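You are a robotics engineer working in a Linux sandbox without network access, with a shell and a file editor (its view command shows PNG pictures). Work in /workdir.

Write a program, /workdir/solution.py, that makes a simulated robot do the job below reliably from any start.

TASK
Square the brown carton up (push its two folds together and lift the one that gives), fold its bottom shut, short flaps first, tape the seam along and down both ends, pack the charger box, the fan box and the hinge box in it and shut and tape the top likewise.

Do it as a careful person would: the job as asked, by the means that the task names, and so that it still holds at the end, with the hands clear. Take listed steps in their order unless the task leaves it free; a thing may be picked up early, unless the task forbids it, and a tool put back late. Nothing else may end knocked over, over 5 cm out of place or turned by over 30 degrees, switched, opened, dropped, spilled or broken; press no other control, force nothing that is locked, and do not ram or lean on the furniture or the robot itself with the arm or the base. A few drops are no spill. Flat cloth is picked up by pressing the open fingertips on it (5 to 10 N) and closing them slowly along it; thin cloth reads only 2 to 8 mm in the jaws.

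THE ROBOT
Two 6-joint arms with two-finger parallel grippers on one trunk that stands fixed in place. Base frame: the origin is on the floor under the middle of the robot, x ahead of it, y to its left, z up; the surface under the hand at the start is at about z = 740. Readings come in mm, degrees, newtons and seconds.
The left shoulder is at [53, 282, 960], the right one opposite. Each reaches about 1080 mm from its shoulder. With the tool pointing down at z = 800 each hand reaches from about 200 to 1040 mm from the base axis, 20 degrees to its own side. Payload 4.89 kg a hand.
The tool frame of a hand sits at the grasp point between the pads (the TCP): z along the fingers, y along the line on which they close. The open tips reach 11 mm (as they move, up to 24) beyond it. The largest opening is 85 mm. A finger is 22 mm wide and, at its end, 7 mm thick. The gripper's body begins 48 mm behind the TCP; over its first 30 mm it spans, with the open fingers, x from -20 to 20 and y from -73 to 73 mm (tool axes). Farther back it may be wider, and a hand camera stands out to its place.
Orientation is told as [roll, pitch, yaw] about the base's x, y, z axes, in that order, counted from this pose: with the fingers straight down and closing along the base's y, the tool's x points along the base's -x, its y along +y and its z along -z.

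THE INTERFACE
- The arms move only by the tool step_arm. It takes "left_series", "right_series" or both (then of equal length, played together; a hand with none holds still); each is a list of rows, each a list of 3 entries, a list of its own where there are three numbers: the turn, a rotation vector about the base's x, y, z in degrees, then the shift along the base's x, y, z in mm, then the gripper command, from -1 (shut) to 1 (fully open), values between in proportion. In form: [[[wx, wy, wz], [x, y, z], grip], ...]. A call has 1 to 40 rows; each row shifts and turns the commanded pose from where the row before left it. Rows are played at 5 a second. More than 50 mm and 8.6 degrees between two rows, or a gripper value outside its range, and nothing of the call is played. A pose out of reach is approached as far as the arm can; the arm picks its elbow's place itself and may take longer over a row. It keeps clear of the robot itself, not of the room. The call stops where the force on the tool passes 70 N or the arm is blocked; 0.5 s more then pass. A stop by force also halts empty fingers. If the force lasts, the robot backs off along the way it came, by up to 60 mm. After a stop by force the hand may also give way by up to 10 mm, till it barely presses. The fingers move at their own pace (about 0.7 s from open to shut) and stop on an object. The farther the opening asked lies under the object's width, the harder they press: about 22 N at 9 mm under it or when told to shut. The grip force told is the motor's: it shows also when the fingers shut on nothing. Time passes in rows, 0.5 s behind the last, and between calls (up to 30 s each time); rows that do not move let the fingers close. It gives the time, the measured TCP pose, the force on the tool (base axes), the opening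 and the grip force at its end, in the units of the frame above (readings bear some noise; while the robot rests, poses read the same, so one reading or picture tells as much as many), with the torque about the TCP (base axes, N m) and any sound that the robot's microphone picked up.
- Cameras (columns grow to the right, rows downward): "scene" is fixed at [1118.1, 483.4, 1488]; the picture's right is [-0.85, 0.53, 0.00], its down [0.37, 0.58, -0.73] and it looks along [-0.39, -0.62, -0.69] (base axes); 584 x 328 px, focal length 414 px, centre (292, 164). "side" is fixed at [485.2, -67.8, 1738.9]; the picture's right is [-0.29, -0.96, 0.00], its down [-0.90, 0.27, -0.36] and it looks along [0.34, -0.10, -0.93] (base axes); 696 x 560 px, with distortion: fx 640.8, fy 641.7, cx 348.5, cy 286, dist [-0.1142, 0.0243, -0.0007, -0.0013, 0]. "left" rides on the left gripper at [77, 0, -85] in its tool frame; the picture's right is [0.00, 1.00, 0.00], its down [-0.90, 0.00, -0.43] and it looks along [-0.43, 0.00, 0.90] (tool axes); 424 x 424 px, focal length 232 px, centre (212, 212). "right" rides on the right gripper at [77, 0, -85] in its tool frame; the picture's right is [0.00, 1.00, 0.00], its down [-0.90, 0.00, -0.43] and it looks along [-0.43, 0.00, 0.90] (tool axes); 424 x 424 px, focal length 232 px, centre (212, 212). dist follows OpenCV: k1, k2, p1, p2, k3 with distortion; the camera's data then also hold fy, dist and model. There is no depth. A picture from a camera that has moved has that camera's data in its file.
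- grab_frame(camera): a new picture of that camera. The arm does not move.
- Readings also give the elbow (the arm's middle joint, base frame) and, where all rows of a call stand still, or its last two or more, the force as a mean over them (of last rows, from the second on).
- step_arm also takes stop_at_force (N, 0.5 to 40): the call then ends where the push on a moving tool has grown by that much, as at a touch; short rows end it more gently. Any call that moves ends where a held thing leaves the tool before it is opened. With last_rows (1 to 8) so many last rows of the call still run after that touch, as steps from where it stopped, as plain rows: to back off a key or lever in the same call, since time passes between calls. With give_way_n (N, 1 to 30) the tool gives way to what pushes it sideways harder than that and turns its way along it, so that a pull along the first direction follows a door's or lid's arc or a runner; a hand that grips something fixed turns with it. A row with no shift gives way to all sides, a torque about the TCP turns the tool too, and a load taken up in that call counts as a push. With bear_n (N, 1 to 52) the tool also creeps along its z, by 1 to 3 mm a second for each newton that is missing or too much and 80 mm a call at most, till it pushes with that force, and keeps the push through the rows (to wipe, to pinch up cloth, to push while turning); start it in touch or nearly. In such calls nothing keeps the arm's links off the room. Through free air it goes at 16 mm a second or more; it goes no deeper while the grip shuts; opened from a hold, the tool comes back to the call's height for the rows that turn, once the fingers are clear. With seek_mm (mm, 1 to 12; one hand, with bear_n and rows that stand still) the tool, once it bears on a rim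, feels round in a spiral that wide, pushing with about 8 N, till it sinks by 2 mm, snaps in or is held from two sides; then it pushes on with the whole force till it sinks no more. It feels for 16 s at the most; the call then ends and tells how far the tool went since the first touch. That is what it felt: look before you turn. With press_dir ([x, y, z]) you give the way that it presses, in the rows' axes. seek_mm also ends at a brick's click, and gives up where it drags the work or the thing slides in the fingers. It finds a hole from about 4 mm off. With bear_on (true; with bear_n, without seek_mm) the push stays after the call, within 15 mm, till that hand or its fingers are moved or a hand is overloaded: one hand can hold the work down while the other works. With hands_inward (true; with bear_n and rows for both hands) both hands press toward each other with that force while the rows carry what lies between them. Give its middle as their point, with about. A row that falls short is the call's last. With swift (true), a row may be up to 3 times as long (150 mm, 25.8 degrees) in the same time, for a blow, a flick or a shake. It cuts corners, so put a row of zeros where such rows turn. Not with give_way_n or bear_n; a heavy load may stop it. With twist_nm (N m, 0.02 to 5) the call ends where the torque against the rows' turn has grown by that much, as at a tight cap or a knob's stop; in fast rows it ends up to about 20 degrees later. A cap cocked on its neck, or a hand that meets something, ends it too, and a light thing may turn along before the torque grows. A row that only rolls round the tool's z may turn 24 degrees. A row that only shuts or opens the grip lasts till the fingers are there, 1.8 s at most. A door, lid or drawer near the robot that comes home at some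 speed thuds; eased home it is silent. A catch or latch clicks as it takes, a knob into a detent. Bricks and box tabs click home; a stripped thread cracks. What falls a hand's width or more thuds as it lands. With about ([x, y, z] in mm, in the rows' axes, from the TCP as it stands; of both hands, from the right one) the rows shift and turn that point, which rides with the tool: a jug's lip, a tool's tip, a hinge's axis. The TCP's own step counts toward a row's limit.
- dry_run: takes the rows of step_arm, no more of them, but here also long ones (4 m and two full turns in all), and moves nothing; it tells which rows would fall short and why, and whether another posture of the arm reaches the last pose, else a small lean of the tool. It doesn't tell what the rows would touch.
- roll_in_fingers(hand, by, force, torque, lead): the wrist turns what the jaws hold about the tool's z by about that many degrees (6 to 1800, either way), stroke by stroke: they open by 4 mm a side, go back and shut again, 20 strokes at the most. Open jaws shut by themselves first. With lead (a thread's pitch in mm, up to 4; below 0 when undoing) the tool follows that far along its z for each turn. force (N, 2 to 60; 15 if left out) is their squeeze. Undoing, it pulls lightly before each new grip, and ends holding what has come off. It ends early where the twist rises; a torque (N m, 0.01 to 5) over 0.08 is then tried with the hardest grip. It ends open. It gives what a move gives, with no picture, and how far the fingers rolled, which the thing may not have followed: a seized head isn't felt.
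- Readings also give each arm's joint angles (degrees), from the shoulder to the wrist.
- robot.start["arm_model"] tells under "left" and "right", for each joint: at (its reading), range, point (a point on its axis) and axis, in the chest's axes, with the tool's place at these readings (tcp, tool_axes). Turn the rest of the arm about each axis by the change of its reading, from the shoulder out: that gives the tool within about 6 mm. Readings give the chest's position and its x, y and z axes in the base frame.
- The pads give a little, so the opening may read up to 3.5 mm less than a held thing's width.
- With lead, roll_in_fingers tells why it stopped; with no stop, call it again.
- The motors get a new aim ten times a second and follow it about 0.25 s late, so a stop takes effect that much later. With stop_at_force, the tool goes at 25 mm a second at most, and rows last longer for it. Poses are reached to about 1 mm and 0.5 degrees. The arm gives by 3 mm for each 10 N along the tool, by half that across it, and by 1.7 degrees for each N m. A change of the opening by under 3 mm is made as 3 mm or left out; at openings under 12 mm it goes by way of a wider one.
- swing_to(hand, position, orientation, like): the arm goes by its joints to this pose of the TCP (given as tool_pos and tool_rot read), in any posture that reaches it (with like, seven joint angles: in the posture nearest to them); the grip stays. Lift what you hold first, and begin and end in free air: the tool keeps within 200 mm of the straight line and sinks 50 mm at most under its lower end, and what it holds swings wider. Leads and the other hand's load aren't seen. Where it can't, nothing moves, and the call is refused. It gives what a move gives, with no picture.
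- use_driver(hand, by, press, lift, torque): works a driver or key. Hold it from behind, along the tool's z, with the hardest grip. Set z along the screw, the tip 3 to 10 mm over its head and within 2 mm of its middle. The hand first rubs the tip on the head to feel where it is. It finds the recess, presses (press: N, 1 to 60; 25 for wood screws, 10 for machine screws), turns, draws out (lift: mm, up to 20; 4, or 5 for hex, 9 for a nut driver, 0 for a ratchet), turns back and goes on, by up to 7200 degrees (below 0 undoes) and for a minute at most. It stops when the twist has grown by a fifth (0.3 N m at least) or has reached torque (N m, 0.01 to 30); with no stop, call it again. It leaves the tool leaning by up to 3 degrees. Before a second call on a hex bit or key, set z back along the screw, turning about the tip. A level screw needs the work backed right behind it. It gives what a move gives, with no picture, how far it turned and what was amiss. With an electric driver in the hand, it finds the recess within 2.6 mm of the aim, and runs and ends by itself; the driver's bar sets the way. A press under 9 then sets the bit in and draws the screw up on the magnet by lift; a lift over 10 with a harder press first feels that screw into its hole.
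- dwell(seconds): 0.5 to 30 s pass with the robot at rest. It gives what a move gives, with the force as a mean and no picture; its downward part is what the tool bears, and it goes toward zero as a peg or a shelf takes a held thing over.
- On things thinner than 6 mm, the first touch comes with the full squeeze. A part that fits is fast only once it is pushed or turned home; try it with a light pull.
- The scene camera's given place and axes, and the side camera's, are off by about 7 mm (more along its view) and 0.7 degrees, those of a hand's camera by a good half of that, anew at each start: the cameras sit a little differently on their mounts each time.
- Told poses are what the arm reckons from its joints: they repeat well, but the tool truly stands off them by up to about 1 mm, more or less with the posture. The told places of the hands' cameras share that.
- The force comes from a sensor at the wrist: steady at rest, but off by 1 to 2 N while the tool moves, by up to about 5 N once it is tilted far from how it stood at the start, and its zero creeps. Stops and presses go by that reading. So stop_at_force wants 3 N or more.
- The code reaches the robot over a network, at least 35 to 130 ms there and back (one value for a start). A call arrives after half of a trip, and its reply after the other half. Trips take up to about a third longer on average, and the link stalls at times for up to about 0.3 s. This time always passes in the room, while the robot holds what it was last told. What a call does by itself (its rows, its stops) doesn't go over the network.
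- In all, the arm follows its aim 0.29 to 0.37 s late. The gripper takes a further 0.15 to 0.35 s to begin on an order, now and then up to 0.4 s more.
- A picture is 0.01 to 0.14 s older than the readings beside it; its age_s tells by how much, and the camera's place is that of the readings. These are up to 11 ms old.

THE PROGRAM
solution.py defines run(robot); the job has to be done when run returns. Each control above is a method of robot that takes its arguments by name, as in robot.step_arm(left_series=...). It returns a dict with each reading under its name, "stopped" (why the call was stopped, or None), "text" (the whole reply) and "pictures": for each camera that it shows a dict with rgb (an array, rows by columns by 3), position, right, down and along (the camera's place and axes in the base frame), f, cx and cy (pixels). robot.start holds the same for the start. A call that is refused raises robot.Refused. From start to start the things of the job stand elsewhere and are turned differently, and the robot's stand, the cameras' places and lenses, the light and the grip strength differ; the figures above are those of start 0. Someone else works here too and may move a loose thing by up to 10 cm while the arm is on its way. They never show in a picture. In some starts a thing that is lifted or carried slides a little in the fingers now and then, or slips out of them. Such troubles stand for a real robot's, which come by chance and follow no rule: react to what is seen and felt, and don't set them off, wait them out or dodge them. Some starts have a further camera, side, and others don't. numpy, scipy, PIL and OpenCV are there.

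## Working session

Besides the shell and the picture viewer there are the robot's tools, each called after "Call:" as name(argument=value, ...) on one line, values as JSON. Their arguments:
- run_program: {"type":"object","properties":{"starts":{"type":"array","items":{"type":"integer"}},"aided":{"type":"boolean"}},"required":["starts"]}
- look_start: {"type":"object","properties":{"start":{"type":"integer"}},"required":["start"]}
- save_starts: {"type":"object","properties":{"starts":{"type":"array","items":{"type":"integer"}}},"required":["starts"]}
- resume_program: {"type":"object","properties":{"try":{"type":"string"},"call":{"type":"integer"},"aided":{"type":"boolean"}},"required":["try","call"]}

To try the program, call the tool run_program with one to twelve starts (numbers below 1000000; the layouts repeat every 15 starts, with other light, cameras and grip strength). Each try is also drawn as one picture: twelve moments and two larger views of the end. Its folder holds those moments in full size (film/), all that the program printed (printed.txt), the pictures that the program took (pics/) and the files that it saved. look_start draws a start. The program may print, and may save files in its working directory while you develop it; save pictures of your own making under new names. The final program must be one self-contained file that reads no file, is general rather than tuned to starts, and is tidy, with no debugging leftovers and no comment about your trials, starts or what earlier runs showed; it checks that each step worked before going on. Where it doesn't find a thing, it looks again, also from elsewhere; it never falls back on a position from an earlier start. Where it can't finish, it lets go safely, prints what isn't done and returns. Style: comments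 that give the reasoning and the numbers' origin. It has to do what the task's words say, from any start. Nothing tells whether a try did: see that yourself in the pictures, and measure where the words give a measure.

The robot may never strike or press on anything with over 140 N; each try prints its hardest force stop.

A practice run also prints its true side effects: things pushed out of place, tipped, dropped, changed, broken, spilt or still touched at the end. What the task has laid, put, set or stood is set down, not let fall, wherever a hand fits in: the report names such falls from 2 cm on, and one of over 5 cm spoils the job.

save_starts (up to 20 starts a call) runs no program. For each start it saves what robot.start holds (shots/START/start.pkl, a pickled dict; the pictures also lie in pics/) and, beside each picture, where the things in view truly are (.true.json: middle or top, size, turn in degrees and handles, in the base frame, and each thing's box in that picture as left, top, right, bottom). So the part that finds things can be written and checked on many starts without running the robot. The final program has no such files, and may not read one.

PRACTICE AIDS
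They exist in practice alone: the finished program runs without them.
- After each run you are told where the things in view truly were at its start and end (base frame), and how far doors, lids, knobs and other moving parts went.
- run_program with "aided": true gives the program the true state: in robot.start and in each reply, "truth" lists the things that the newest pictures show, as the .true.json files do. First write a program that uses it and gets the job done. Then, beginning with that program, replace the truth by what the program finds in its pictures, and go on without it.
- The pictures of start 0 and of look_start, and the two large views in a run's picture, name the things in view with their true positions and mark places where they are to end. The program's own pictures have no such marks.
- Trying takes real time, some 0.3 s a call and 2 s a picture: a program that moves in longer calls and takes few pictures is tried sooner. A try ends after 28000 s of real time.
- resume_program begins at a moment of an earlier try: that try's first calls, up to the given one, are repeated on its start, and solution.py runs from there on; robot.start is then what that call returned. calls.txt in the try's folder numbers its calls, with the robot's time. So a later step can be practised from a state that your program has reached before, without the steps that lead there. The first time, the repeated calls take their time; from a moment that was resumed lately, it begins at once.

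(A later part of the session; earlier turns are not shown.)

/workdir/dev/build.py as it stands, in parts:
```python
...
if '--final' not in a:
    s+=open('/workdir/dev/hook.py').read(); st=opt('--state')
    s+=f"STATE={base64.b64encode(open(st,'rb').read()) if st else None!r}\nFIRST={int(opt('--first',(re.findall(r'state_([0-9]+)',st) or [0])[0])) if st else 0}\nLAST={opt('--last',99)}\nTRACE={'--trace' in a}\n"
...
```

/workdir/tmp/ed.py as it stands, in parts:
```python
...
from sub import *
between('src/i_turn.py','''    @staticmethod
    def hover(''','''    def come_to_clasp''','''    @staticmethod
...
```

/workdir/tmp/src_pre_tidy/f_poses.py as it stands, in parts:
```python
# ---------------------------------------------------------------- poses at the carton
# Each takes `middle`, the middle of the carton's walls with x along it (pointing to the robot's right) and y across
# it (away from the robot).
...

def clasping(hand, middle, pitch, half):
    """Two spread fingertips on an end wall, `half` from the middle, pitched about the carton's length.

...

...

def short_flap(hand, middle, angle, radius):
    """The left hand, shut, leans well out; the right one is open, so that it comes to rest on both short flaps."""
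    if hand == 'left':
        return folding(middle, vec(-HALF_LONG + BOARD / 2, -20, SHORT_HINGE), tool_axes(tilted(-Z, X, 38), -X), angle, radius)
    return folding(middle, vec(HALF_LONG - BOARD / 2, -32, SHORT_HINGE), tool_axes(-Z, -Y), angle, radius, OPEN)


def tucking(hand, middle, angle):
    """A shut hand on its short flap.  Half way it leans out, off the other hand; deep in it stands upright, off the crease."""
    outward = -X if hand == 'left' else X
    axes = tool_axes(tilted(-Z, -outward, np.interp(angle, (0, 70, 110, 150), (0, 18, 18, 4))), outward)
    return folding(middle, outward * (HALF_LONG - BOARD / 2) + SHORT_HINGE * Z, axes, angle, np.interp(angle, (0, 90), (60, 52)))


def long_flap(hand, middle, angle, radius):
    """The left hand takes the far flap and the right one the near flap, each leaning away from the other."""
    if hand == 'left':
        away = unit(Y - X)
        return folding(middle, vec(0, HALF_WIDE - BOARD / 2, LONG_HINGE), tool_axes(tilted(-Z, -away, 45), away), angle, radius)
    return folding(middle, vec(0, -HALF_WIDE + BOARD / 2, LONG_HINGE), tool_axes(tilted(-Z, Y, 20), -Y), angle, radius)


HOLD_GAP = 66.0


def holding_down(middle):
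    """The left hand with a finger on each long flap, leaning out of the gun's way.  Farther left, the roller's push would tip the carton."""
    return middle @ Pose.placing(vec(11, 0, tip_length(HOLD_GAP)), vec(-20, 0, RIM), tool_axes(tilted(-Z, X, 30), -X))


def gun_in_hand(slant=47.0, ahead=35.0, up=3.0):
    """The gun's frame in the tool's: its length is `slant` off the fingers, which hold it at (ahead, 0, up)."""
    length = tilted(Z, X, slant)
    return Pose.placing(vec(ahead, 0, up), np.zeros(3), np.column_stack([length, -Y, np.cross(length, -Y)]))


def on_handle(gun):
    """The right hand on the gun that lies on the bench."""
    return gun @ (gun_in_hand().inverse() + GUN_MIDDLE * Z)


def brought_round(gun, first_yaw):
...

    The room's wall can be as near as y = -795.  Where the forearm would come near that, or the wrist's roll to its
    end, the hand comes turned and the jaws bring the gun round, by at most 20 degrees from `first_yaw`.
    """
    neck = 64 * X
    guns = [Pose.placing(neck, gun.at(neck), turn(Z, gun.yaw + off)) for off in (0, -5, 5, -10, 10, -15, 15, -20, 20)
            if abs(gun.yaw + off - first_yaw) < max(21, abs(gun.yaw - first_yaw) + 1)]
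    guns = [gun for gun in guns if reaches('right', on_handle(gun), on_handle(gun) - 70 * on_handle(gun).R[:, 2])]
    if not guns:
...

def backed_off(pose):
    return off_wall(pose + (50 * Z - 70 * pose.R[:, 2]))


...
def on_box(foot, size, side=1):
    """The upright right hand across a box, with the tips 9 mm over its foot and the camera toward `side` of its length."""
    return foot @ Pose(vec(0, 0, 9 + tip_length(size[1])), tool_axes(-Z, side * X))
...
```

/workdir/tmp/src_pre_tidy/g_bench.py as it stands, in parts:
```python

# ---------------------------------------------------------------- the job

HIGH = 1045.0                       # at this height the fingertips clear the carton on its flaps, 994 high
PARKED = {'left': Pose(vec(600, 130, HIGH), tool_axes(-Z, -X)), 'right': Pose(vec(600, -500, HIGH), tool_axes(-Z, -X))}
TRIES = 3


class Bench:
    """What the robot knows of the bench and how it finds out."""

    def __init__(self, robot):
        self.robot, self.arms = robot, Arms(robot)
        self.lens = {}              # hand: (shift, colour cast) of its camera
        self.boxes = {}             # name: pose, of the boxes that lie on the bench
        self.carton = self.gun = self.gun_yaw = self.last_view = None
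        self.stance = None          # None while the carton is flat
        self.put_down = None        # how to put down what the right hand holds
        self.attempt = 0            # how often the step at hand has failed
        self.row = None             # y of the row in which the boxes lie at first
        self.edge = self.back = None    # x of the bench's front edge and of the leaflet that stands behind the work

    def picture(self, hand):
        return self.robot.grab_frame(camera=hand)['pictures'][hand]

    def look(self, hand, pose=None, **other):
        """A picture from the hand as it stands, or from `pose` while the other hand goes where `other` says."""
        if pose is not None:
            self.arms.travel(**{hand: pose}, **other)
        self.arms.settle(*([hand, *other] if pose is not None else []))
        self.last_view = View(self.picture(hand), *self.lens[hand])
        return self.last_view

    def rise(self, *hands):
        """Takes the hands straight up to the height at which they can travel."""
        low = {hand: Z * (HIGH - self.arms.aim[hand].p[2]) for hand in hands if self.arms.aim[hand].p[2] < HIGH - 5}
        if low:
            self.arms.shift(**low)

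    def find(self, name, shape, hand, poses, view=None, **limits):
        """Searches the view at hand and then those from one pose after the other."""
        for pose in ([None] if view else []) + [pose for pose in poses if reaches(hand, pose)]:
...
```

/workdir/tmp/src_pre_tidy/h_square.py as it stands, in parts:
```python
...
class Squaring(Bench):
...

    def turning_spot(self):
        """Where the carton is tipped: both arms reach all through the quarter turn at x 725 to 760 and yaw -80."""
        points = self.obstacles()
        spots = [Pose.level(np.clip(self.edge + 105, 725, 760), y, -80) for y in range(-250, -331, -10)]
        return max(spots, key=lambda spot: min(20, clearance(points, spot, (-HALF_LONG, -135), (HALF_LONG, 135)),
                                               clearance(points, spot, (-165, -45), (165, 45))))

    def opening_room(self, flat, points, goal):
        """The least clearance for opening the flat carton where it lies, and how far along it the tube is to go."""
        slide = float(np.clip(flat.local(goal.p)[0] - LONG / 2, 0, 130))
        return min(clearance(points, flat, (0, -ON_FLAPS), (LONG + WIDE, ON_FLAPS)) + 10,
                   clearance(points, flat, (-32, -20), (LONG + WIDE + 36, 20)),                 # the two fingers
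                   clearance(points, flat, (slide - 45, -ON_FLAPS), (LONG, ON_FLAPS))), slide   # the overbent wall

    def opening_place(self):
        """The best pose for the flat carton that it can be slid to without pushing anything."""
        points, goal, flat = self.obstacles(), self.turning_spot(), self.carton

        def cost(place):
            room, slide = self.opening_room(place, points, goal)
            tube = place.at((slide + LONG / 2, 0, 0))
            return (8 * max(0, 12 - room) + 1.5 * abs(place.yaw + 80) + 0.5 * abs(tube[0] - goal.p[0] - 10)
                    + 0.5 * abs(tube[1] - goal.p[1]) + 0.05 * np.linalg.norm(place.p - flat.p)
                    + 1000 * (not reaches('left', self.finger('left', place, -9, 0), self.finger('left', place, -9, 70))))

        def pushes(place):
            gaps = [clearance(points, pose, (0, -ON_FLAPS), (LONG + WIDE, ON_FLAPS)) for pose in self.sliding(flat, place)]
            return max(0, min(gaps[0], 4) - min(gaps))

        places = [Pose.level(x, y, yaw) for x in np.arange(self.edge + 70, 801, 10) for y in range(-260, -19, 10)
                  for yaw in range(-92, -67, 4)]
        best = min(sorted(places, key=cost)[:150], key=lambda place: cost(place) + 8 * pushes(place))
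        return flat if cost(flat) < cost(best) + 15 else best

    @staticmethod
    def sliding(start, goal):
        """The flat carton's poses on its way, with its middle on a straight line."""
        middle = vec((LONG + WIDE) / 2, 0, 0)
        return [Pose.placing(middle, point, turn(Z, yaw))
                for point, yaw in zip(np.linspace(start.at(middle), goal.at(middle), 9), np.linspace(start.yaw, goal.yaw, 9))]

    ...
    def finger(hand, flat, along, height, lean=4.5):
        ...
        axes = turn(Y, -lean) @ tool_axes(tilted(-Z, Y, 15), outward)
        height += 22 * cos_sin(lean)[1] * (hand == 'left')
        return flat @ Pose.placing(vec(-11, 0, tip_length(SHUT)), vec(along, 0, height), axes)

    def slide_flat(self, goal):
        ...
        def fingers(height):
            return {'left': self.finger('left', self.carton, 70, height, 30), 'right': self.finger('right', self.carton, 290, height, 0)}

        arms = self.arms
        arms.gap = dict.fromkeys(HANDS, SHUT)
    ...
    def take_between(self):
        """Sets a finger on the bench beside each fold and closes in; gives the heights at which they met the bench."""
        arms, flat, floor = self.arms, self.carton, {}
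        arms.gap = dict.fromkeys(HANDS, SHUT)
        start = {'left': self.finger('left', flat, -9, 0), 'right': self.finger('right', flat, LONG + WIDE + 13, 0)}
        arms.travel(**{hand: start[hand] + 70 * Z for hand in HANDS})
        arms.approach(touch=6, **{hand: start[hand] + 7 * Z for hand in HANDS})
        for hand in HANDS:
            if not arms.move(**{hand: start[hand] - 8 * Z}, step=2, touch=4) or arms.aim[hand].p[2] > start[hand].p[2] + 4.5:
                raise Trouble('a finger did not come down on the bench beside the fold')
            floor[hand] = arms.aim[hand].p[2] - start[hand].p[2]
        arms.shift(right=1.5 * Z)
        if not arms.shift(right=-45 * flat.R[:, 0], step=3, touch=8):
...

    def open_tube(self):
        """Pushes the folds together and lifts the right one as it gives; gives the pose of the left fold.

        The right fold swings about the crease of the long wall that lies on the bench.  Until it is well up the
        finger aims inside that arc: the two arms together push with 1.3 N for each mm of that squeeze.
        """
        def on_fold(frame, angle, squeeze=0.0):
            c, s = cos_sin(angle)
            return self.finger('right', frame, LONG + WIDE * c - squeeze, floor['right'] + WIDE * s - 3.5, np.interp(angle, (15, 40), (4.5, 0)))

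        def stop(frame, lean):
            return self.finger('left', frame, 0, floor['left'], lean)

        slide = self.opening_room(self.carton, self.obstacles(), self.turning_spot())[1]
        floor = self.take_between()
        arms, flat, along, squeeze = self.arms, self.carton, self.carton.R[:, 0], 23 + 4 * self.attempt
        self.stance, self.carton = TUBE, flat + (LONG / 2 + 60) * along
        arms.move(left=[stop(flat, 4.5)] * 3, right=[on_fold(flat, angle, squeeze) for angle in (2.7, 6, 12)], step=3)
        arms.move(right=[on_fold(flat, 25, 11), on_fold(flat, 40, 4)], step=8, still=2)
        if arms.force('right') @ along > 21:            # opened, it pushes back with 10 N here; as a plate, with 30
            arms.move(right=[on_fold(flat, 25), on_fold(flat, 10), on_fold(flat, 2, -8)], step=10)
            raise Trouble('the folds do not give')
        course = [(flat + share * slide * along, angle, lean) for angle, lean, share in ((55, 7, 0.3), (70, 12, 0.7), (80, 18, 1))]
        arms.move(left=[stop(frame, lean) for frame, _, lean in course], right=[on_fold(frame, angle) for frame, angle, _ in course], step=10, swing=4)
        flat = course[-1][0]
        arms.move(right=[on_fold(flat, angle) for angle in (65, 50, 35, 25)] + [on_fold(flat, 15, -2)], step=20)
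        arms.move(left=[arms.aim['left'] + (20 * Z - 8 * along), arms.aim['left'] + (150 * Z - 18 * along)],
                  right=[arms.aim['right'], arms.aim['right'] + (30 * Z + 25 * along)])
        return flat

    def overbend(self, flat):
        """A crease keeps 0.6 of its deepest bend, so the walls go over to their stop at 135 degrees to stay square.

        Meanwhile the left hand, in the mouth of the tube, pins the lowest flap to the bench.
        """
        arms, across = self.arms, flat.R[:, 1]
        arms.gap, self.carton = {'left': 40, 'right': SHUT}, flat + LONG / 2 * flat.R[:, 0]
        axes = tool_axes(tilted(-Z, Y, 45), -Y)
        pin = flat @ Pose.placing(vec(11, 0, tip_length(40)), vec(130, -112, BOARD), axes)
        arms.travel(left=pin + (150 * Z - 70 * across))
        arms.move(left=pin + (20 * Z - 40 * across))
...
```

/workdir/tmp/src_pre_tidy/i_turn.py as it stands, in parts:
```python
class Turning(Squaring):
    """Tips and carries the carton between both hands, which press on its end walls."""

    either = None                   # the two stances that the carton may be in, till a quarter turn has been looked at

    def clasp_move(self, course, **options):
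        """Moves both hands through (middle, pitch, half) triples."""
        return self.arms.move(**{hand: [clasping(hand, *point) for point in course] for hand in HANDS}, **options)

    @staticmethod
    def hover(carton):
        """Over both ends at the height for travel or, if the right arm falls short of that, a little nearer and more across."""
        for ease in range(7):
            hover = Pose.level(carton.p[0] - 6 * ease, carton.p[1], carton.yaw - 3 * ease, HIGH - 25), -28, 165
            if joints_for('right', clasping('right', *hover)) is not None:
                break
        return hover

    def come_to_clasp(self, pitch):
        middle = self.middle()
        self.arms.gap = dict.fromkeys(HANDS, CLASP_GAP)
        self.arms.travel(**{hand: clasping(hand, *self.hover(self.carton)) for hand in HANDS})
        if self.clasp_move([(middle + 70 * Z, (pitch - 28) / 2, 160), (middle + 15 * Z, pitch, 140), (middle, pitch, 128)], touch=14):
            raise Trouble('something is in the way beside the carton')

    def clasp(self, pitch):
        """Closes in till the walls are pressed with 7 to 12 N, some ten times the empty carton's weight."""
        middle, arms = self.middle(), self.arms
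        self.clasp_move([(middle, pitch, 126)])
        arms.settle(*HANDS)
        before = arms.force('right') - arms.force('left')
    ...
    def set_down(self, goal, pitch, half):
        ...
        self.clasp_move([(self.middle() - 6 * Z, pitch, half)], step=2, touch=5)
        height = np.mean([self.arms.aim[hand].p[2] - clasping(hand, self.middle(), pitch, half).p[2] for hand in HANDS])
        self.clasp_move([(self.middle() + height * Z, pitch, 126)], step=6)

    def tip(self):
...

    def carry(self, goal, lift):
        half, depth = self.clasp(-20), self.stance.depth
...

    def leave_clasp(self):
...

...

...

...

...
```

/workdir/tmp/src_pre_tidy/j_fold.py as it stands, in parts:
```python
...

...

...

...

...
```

```bash
cd /workdir; cat > /tmp/ed2.py <<'EOF'
import sys; sys.path.insert(0,'/workdir/dev')
from sub import sub, between
f='src/f_poses.py'
between(f,'# Each takes `middle`','def clasping','''# `middle` is the middle of the carton's walls, with x along it (to the robot's right) and y across it (away from
# the robot).  The hands' leans keep their bodies and cameras off the card and off each other.

CLASP_GAP = 60.0                    # fingertips this far apart fit on an end wall and can still turn the carton


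''')
between(f,'def short_flap','def gun_in_hand','''def short_flap(hand, middle, angle, radius):
    """The left hand, shut, leans well out; the right one is open, so that it comes to rest on both short flaps.

    Both keep to the near half, which leaves room for the far long flap to come down.
    """
    crease = HALF_LONG - BOARD / 2
    if hand == 'left':
        return folding(middle, vec(-crease, -20, SHORT_HINGE), tool_axes(tilted(-Z, X, 38), -X), angle, radius)
    return folding(middle, vec(crease, -32, SHORT_HINGE), tool_axes(-Z, -Y), angle, radius, OPEN)


def tucking(hand, middle, angle):
    """A shut hand on its short flap: half way it leans out, off the other hand; deep in it stands upright."""
    outward = -X if hand == 'left' else X
    axes = tool_axes(tilted(-Z, -outward, np.interp(angle, (0, 70, 110, 150), (0, 18, 18, 4))), outward)
    hinge = outward * (HALF_LONG - BOARD / 2) + SHORT_HINGE * Z
    return folding(middle, hinge, axes, angle, np.interp(angle, (0, 90), (60, 52)))


def long_flap(hand, middle, angle, radius):
    """The left hand takes the far flap and the right one the near flap, each leaning away from the other."""
    crease, away = HALF_WIDE - BOARD / 2, unit(Y - X)
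    if hand == 'left':
        return folding(middle, vec(0, crease, LONG_HINGE), tool_axes(tilted(-Z, -away, 45), away), angle, radius)
    return folding(middle, vec(0, -crease, LONG_HINGE), tool_axes(tilted(-Z, Y, 20), -Y), angle, radius)


HOLD_GAP = 66.0                     # each finger is then well on its flap, 33 mm from the seam


def holding_down(middle):
    """The left hand with a finger on each long flap, leaning out of the gun's way.

    It is near the middle: farther left, the roller's push on the right end would tip the carton.
    """
    axes = tool_axes(tilted(-Z, X, 30), -X)
    return middle @ Pose.placing(vec(11, 0, tip_length(HOLD_GAP)), vec(-20, 0, RIM), axes)


''')
sub(f,'''    """The gun's frame in the tool's: its length is `slant` off the fingers, which hold it at (ahead, 0, up)."""
''','''    """The gun's frame in the tool's: its length is `slant` off the fingers, which hold it at (ahead, 0, up).

    The pads cannot keep the gun from swinging, but at this slant its handle rests against the palm.
    """
''')
sub(f,'''    The room's wall can be as near as y = -795.  Where the forearm would come near that, or the wrist's roll to its
    end, the hand comes turned and the jaws bring the gun round, by at most 20 degrees from `first_yaw`.
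''','''    The room's wall, just beyond the bench's right end, can be as near as y = -795, and the forearm is to keep 80 mm
    from it.  Where it would not, or the wrist's roll would come to its end, the hand comes turned and the jaws bring
    the gun round: by at most 20 degrees from `first_yaw`, since the task allows 30.
''')
sub(f,'''    guns = [Pose.placing(neck, gun.at(neck), turn(Z, gun.yaw + off)) for off in (0, -5, 5, -10, 10, -15, 15, -20, 20)
            if abs(gun.yaw + off - first_yaw) < max(21, abs(gun.yaw - first_yaw) + 1)]
''','''    guns = [Pose.placing(neck, gun.at(neck), turn(Z, gun.yaw + off)) for off in sorted(range(-20, 21, 5), key=abs)
            if abs(gun.yaw + off - first_yaw) < max(21, abs(gun.yaw - first_yaw) + 1)]
''')
sub(f,'''def backed_off(pose):
''','''def backed_off(pose):
    """From here the fingers are clear of the gun, and the camera sees its handle and hub."""
''')
sub(f,'''    """The upright right hand across a box, with the tips 9 mm over its foot and the camera toward `side` of its length."""''',
'''    """The upright right hand across a box, its tips 9 mm over the foot and its camera toward `side` of the length."""''')

open('/workdir/src/g_bench.py','w').write('''

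# ---------------------------------------------------------------- the job

HIGH = 1045.0                       # at this height the fingertips clear the carton on its flaps, 994 high
PARKED = {hand: Pose(vec(600, y, HIGH), tool_axes(-Z, -X)) for hand, y in zip(HANDS, (130, -500))}
TRIES = 3


class Bench:
    """What the robot knows of the bench and how it finds out."""

    def __init__(self, robot):
        self.robot, self.arms = robot, Arms(robot)
        self.lens = {}              # hand: (shift, colour cast) of its camera
        self.boxes = {}             # name: pose, of the boxes that lie on the bench
        self.carton = self.gun = self.gun_yaw = self.last_view = None
        self.stance = None          # None while the carton is flat
        self.put_down = None        # how to put down what the right hand holds
        self.attempt = 0            # how often the step at hand has failed
        self.row = None             # y of the row in which the boxes lie at first
        self.edge = None            # x of the bench's front edge
        self.back = None            # x of the leaflet that stands behind the work

    def picture(self, hand):
        return self.robot.grab_frame(camera=hand)['pictures'][hand]

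    def look(self, hand, pose=None, **other):
        """A picture from the hand as it stands, or from `pose` while the other hand goes where `other` says."""
        if pose is not None:
            self.arms.travel(**{hand: pose}, **other)
        self.arms.settle(*([hand, *other] if pose is not None else []))
        self.last_view = View(self.picture(hand), *self.lens[hand])
        return self.last_view

    def rise(self, *hands):
        """Takes the hands straight up to the height at which they can travel."""
        lifts = {hand: HIGH - self.arms.aim[hand].p[2] for hand in hands}
        low = {hand: lift * Z for hand, lift in lifts.items() if lift > 5}
        if low:
            self.arms.shift(**low)

    def find(self, name, shape, hand, poses, view=None, yaws=None):
        """Searches the view at hand and then those from one pose after the other."""
        for pose in ([None] if view else []) + [pose for pose in poses if reaches(hand, pose)]:
            found, agreement = search_bench(view if pose is None else self.look(hand, pose), shape, yaws)
            if agreement > SURE[shape.colour]:
                return found
        raise Trouble(f'the {name} is not to be seen')

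    def close_in(self, name, shape, pose, hover):
        """Takes the right hand to hover(pose) and looks, again and again till the thing is where it was expected."""
        for _ in range(TRIES + 1):
            view = self.look('right', hover(pose))
            expected, pose = pose, self.find(name, shape, 'right', self.overviews(pose.p[1]), view)
            turned = wrap(pose.yaw - expected.yaw, shape.period)
            if np.linalg.norm(pose.p - expected.p) < 12 and abs(turned) < 8:
                return Pose.level(*pose.p[:2], expected.yaw + turned)
        raise Trouble(f'the {name} does not keep its place')

    @staticmethod
    def overviews(y):
        """Five places to look from.  From 520 mm a hand camera takes in the bench's whole depth."""
        return [off_wall(watching(vec(x, y + aside, TABLE), 520, 19))
                for x, aside in ((765, 0), (765, 110), (765, -90), (860, 0), (680, 0))]

    def find_flat(self, view=None):
        """The flat carton looks the same after half a turn; the end toward the robot is taken for its bottom."""
        self.carton = self.find('flat carton', FLAT, 'right', self.overviews(-340), view, range(-140, -39, 10))

    def find_box(self, name, view=None):
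        self.boxes[name] = self.find(name, box_shape(name, BOX_SIZE[name]), 'left', self.overviews(20), view)

    def survey(self):
        """Calibrates both hand cameras and finds all the things from above, each hand over its half of the bench."""
        self.arms.settle(*HANDS)
        self.arms.travel(left=self.overviews(20)[0], right=self.overviews(-430)[0])
        self.arms.settle(*HANDS)
        views = {}
        for hand in HANDS:
            picture = self.picture(hand)
            self.lens[hand] = camera_shift([picture, self.robot.start['pictures'][hand]]), View(picture).cast
            views[hand] = View(picture, *self.lens[hand])
        self.edge = step_along_x(views['right'], (545, -600), (720, -150))
        self.back = step_along_x(views['right'], (self.edge + 320, -450), (self.edge + 480, -150))
        self.find_flat(views['right'])
        self.gun = self.find('tape gun', GUN, 'right', self.overviews(-560), views['right'])
        self.gun_yaw = self.gun.yaw
        for name in BOX_SIZE:
            self.find_box(name, views['left'])
        self.row = np.mean([box.p[1] for box in self.boxes.values()])

    def box_outlines(self, without=None):
        """Points round each of the boxes on the bench."""
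        return [outline_points(pose, *box_plan(name)) for name, pose in self.boxes.items() if name != without]

    def obstacles(self):
        """Points round everything that the carton must not be put on: the boxes, the gun, its roll and the leaflet."""
        return np.vstack([*self.box_outlines(), outline_points(self.gun, (-56, -11), (250, 11)),
                          outline_points(self.gun, (85, -30), (175, 80)),
                          np.linspace((self.back, -500, TABLE), (self.back, -60, TABLE), 45)])

    def middle(self):
        return self.carton + self.stance.depth * Z

    def carton_in(self, view, stance, skew=0.0):
        if stance == PACKING:       # the boxes in it are not brown
            view = view.without(self.carton.at(cuboid((-64, -34, 0), (64, 34, CEILING))))
        return fit_carton(view, stance, self.carton, skew)

    def see_carton(self, *stances, held=False, skew=0.0):
        """Looks at the carton from above and takes the stance that agrees best; gives the skew.

        The left hand gets out of the way unless it holds the flaps.  The lying tube is seen from farther
        in front, since only its mouth shows the skew.  A doubtful fit only aims the next look.
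        """
        self.rise(*HANDS[held:])
        for distance, slant, yaw in ((340, 14, 0), (400, 24, 20), (420, 20, 0), (340, 14, 0)):
            place = self.carton.p[:2].clip((650, -400), (850, -120))        # what the hand can be over
            top = vec(*place, TABLE + stances[0].depth + stances[0].height - 40)
            above = watching(top, distance, slant + 20 * (stances[0] == TUBE), yaw + 35 * held)
            view = self.look('right', above, **({} if held else {'left': PARKED['left']}))
            fits = [(*self.carton_in(view, stance, skew), stance) for stance in stances]
            pose, found_skew, agreement, stance = max(fits, key=lambda fit: fit[2])
            moved = np.linalg.norm(pose.p - self.carton.p)
            if agreement > 0.6:
                self.carton = Pose.level(*pose.p[:2], wrap(pose.yaw + 60, 180) - 60)
            if agreement > SURE['brown'] and moved < 70:
                self.stance = stance
                return found_skew
        raise Trouble('the carton is not as it should be')
''')

f='src/h_square.py'
between(f,'    def turning_spot','    @staticmethod\n    def finger','''    def turning_spot(self):
        """Where the carton is tipped: both arms reach all through the quarter turn at x 725 to 760 and yaw -80.

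        The carton, with a hand at each end, is to stay 20 mm from other things if it can.
        """
        points = self.obstacles()
        spots = [Pose.level(np.clip(self.edge + 105, 725, 760), y, -80) for y in range(-250, -331, -10)]
        return max(spots, key=lambda spot: min(20, clearance(points, spot, (-HALF_LONG, -135), (HALF_LONG, 135)),
                                               clearance(points, spot, (-165, -45), (165, 45))))

    @staticmethod
    def opening_room(flat, points, goal):
        """The least clearance for opening the flat carton where it lies, and how far along it the tube is to go."""
        slide = float(np.clip(flat.local(goal.p)[0] - LONG / 2, 0, 130))
        return min(clearance(points, flat, *FLAT_PLAN) + 10,
                   clearance(points, flat, (-32, -20), (LONG + WIDE + 36, 20)),                 # the two fingers
                   clearance(points, flat, (slide - 45, -ON_FLAPS), (LONG, ON_FLAPS))), slide   # the overbent wall

    def opening_place(self):
        """The best pose for the flat carton that it can be slid to without pushing anything.

        Room counts most, then that the tube ends at the turning spot.  For a small gain the carton is not moved.
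        """
        points, goal, flat = self.obstacles(), self.turning_spot(), self.carton

        def cost(place):
            room, slide = self.opening_room(place, points, goal)
            off = place.at((slide + LONG / 2, 0, 0)) - goal.p - 10 * X
            in_reach = reaches('left', *(self.finger('left', place, -9, height) for height in (0, 70)))
            return (8 * max(0, 12 - room) + 1.5 * abs(place.yaw - goal.yaw) + 0.5 * np.abs(off).sum()
                    + 0.05 * np.linalg.norm(place.p - flat.p) + 1000 * (not in_reach))

        def pushes(place):
            gaps = [clearance(points, pose, *FLAT_PLAN) for pose in self.sliding(flat, place)]
            return max(0, min(gaps[0], 4) - min(gaps))

        places = [Pose.level(x, y, yaw) for x in np.arange(self.edge + 70, 801, 10) for y in range(-260, -19, 10)
                  for yaw in range(-92, -67, 4)]
        best = min(sorted(places, key=cost)[:150], key=lambda place: cost(place) + 8 * pushes(place))
        return flat if cost(flat) < cost(best) + 15 else best

    @staticmethod
    def sliding(start, goal):
        """The flat carton's poses on its way, with its middle on a straight line."""
        middle = vec((LONG + WIDE) / 2, 0, 0)
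        return [Pose.placing(middle, point, turn(Z, yaw)) for point, yaw in
                zip(np.linspace(start.at(middle), goal.at(middle), 9), np.linspace(start.yaw, goal.yaw, 9))]

''')
sub(f,'''        height += 22 * cos_sin(lean)[1] * (hand == 'left')
''','''        height += 22 * cos_sin(lean)[1] * (hand == 'left')      # the left tips stand on their other edge
''')
sub(f,'''            return {'left': self.finger('left', self.carton, 70, height, 30), 'right': self.finger('right', self.carton, 290, height, 0)}
''','''            return {'left': self.finger('left', self.carton, 70, height, 30),
                    'right': self.finger('right', self.carton, 290, height, 0)}
''')
sub(f,'''        """Sets a finger on the bench beside each fold and closes in; gives the heights at which they met the bench."""
''','''        """Sets a finger on the bench beside each fold and closes in; gives the heights at which they met the bench.

        The left one must stand right on the bench, or the fold, 8 mm thick, gets under it.
        """
''')
sub(f,'''            if not arms.move(**{hand: start[hand] - 8 * Z}, step=2, touch=4) or arms.aim[hand].p[2] > start[hand].p[2] + 4.5:
                raise Trouble('a finger did not come down on the bench beside the fold')
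            floor[hand] = arms.aim[hand].p[2] - start[hand].p[2]
''','''            touched = arms.move(**{hand: start[hand] - 8 * Z}, step=2, touch=4)
            floor[hand] = arms.aim[hand].p[2] - start[hand].p[2]
            if not touched or floor[hand] > 4.5:
                raise Trouble('a finger did not come down on the bench beside the fold')
''')
between(f,'    def open_tube',None,'''    def open_tube(self):
        """Pushes the folds together and lifts the right one as it gives; gives the pose of the left fold.

        The right fold swings about the crease of the long wall that lies on the bench.  Until it is well up the
        finger aims inside that arc: the two arms together push with 1.3 N for each mm of that squeeze, so with
        30 N, twice what the folds need.  On the way up both fingers take the carton along to the turning spot.
        """
        def on_fold(frame, angle, squeeze=0.0):
            c, s = cos_sin(angle)
            lean = np.interp(angle, (15, 40), (4.5, 0))
            return self.finger('right', frame, LONG + WIDE * c - squeeze, floor['right'] + WIDE * s - 3.5, lean)

        def stop(frame, lean):
            return self.finger('left', frame, 0, floor['left'], lean)

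        slide = self.opening_room(self.carton, self.obstacles(), self.turning_spot())[1]
        floor = self.take_between()
        arms, flat, along, squeeze = self.arms, self.carton, self.carton.R[:, 0], 23 + 4 * self.attempt
        self.stance, self.carton = TUBE, flat + (LONG / 2 + 60) * along
        arms.move(left=[stop(flat, 4.5)] * 3, right=[on_fold(flat, angle, squeeze) for angle in (2.7, 6, 12)], step=3)
        arms.move(right=[on_fold(flat, 25, 11), on_fold(flat, 40, 4)], step=8, still=2)
        if arms.force('right') @ along > 21:            # opened, it pushes back with 10 N here; as a plate, with 30
            arms.move(right=[on_fold(flat, 25), on_fold(flat, 10), on_fold(flat, 2, -8)], step=10)
            raise Trouble('the folds do not give')
        frames = [flat + share * slide * along for share in (0.3, 0.7, 1)]
        arms.move(left=list(map(stop, frames, (7, 12, 18))), right=list(map(on_fold, frames, (55, 70, 80))),
                  step=10, swing=4)
        # The walls are eased back to where they rest, so that they do not throw the carton about when let go.
        flat = frames[-1]
        arms.move(right=[on_fold(flat, angle) for angle in (65, 50, 35, 25)] + [on_fold(flat, 15, -2)], step=20)
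        arms.move(left=[arms.aim['left'] + (20 * Z - 8 * along), arms.aim['left'] + (150 * Z - 18 * along)],
                  right=[arms.aim['right'], arms.aim['right'] + (30 * Z + 25 * along)])
        return flat

    def overbend(self, flat):
        """A crease keeps 0.6 of its deepest bend, so the walls go over to their stop at 135 degrees to stay square.

        It takes that set slowly, hence the wait.  Meanwhile the left hand, in the mouth of the tube, pins the
        lowest flap to the bench.
        """
        arms, along, across = self.arms, flat.R[:, 0], flat.R[:, 1]
        arms.gap, self.carton = {'left': 40, 'right': SHUT}, flat + LONG / 2 * along
        axes = tool_axes(tilted(-Z, Y, 45), -Y)
        pin = flat @ Pose.placing(vec(11, 0, tip_length(40)), vec(130, -112, BOARD), axes)
        arms.travel(left=pin + (150 * Z - 70 * across))
        arms.move(left=pin + (20 * Z - 40 * across))
        arms.approach(left=pin + 7 * Z)
        if not arms.move(left=pin - 8 * Z, step=2, touch=6) or arms.aim['left'].p[2] > pin.p[2] + 5:
            raise Trouble('the tube has not opened')
        arms.shift(left=-4 * Z)     # some 13 N more

        def on_wall(angle):
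            """Past upright the finger leaves the fold for the wall's face."""
            c, s = cos_sin(angle)
            radius, face = np.interp(angle, (75, 110), (146, 130)), BOARD * (angle > 75)
            return self.finger('right', flat, LONG + radius * c + face * s, radius * s - face * c + 2.5, 0)

        arms.move(right=[on_wall(angle) for angle in range(15, 126, 10)], step=20)
        arms.move(right=[on_wall(angle) for angle in (130, 135, 140)], step=2, touch=4)
        arms.note(self.robot.dwell(seconds=10))
        arms.move(right=[on_wall(angle) for angle in range(125, 64, -10)], step=20)
        arms.move(left=[arms.aim['left'] + 10 * Z, arms.aim['left'] + (40 * Z - 70 * across)],
                  right=[arms.aim['right'] + 25 * along, arms.aim['right'] + (60 * Z + 40 * along)])

    def square_up(self):
        """Opens the carton if it is flat, bends it over again if it is only skew, and looks at the result."""
        skew = 90 if self.stance is None else self.see_carton(TUBE, skew=50)
        if skew > 70:
            if self.attempt:
                self.stance = None
                self.find_flat()
            self.lay_out()
            self.overbend(self.open_tube())
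        elif skew > MOST_SKEW:
            flat = self.carton - (LONG + WIDE * cos_sin(skew)[1]) / 2 * self.carton.R[:, 0]
            self.arms.travel(right=self.finger('right', flat, LONG + WIDE + 15, 200, 0))
            self.arms.approach(right=self.finger('right', flat, LONG + WIDE + 15, 45, 0))
            self.overbend(flat)
        if abs(self.see_carton(TUBE)) > MOST_SKEW:
            raise Trouble('the tube is not square')
''')

f='src/i_turn.py'
between(f,'    """Tips and carries','    def clasp(self','''    """Tips and carries the carton between both hands, which press on its end walls.

    The walls lie 113 mm from the middle; the fingertips wait 13 mm off them, and come and go 50 mm off.
    """

    either = None                   # the two stances that the carton may be in, till a quarter turn has been looked at

    def clasp_move(self, course, **options):
        """Moves both hands through (middle, pitch, half) triples."""
        return self.arms.move(**{hand: [clasping(hand, *point) for point in course] for hand in HANDS}, **options)

    @staticmethod
    def hover(carton):
        """Over both ends at the height for travel; nearer and more across if the right arm falls short of that."""
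        for ease in range(7):
            hover = Pose.level(carton.p[0] - 6 * ease, carton.p[1], carton.yaw - 3 * ease, HIGH - 25), -28, 165
            if joints_for('right', clasping('right', *hover)) is not None:
                break
        return hover

    def come_to_clasp(self, pitch):
        middle = self.middle()
        self.arms.gap = dict.fromkeys(HANDS, CLASP_GAP)
        self.arms.travel(**{hand: clasping(hand, *self.hover(self.carton)) for hand in HANDS})
        course = [(middle + 70 * Z, (pitch - 28) / 2, 160), (middle + 15 * Z, pitch, 140), (middle, pitch, 128)]
        if self.clasp_move(course, touch=14):
            raise Trouble('something is in the way beside the carton')

''')
sub(f,'''        height = np.mean([self.arms.aim[hand].p[2] - clasping(hand, self.middle(), pitch, half).p[2] for hand in HANDS])
        self.clasp_move([(self.middle() + height * Z, pitch, 126)], step=6)
''','''        over = np.mean([self.arms.aim[hand].p[2] - clasping(hand, self.middle(), pitch, half).p[2] for hand in HANDS])
        self.clasp_move([(self.middle() + over * Z, pitch, 126)], step=6)
''')
between(f,'    def carry(self','    def leave_clasp','''    def carry(self, goal, lift):
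        half, depth = self.clasp(-20), self.stance.depth
        ends = [(*pose.p[:2], pose.yaw, TABLE + depth + lift) for pose in (self.carton, goal)]
        course = [Pose.level(*place) for place in np.linspace(*ends, 8)] + [goal + (depth + 8) * Z]
        self.clasp_move([(middle, -20, half) for middle in course], step=20, swing=6)
        self.set_down(goal, -20, half)

''')
between(f,'    def working_spot','    def tip_to','''    def working_spot(self):
        """Where the flaps are folded and taped.  The seam runs aslant, so that the gun gets down both ends.

        Room round the carton counts most, then the arms' best place: at the front, at y = -230 and yaw -42.
        """
        points, near = self.obstacles(), max(715, self.edge + 115)

        def in_reach(spot):
            tucks = [tucking('left', spot + self.stance.depth * Z, angle) for angle in (0, 100, 160)]
            return reaches('left', *tucks) and self.hover(spot)[0].p[0] == spot.p[0]

        def worth(spot):
            return (6 * min(20, clearance(points, spot, *CARTON_PLAN))
                    - 0.5 * (spot.p[0] - near) - 0.5 * abs(spot.p[1] + 230) - abs(spot.yaw + 42))

        spots = [Pose.level(*place) for place in
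                 itertools.product(near + np.arange(0, max(1, 786 - near), 10), range(-220, -281, -10), (-38, -42, -46))]
        return max(spots, key=lambda spot: (in_reach(spot), worth(spot)))

''')
sub(f,'''        spots = [Pose.level(*place) for place in
                 itertools.product(near + np.arange(0, max(1, 786 - near), 10), range(-220, -281, -10), (-38, -42, -46))]
''','''        spots = [Pose.level(x, y, yaw) for x in np.arange(near, max(near + 1, 786), 10)
                 for y in range(-220, -281, -10) for yaw in (-38, -42, -46)]
''')
sub(f,'''    def bring_to_work(self, lift):
''','''    def bring_to_work(self, lift):
        """Carries the carton, `lift` over the bench, to the working spot."""
''')
sub(f,'''        self.bring_to_work(45)
''','''        self.bring_to_work(45)      # above the boxes
''')

f='src/j_fold.py'
sub(f,'''        """In the empty tube they can be bent right in, and then stay level by themselves."""
''','''        """In the empty tube they can be bent right in, and then stay level by themselves: 0.6 of 160 degrees."""
''')
sub(f,'''        # The left flap leads, and its finger slides toward the crease to make room.
''','''        # Left angle, left radius, right angle: the left flap leads, and its finger slides back to make room.
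''')
sub(f,'''        return self.arms.move(**{hand: [long_flap(hand, self.middle(), angle, 58) for angle in angles] for hand in hands}, **options)

    def fold_long_flaps(self, *hands):
''','''        paths = {hand: [long_flap(hand, self.middle(), angle, 58) for angle in angles] for hand in hands}
        return self.arms.move(**paths, **options)

    def fold_long_flaps(self, *hands):
        """A short flap that still stands up would jam a long one early on, so the first half goes by feel."""
''')
sub(f,'''        """The left hand bears down at this pose, and goes on doing so whatever the right one does."""
''','''        """The left hand bears down at this pose, and goes on doing so whatever the right one does.

        The two flaps take 10 N; the rest keeps the carton in its place against the roller.
        """
''')
sub(f,'''        self.see_carton(self.stance.with_top(True, ajar=True), self.stance.with_top(True), self.stance.with_top(False))
''','''        """Tells ajar, shut and open apart."""
        stance = self.stance
        self.see_carton(stance.with_top(True, ajar=True), stance.with_top(True), stance.with_top(False))
''')
sub(f,'''            if self.stance.shut[0]:
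''','''            if self.stance.shut[0]:     # the boxes are in the way of tucking, so a hand holds the short flaps
''')
sub(f,'''            else:                   # the empty tube''','''            else:                       # the empty tube''')
EOF
python3 /tmp/ed2.py && python3 dev/build.py --final
```

```text
built 1811 lines
```

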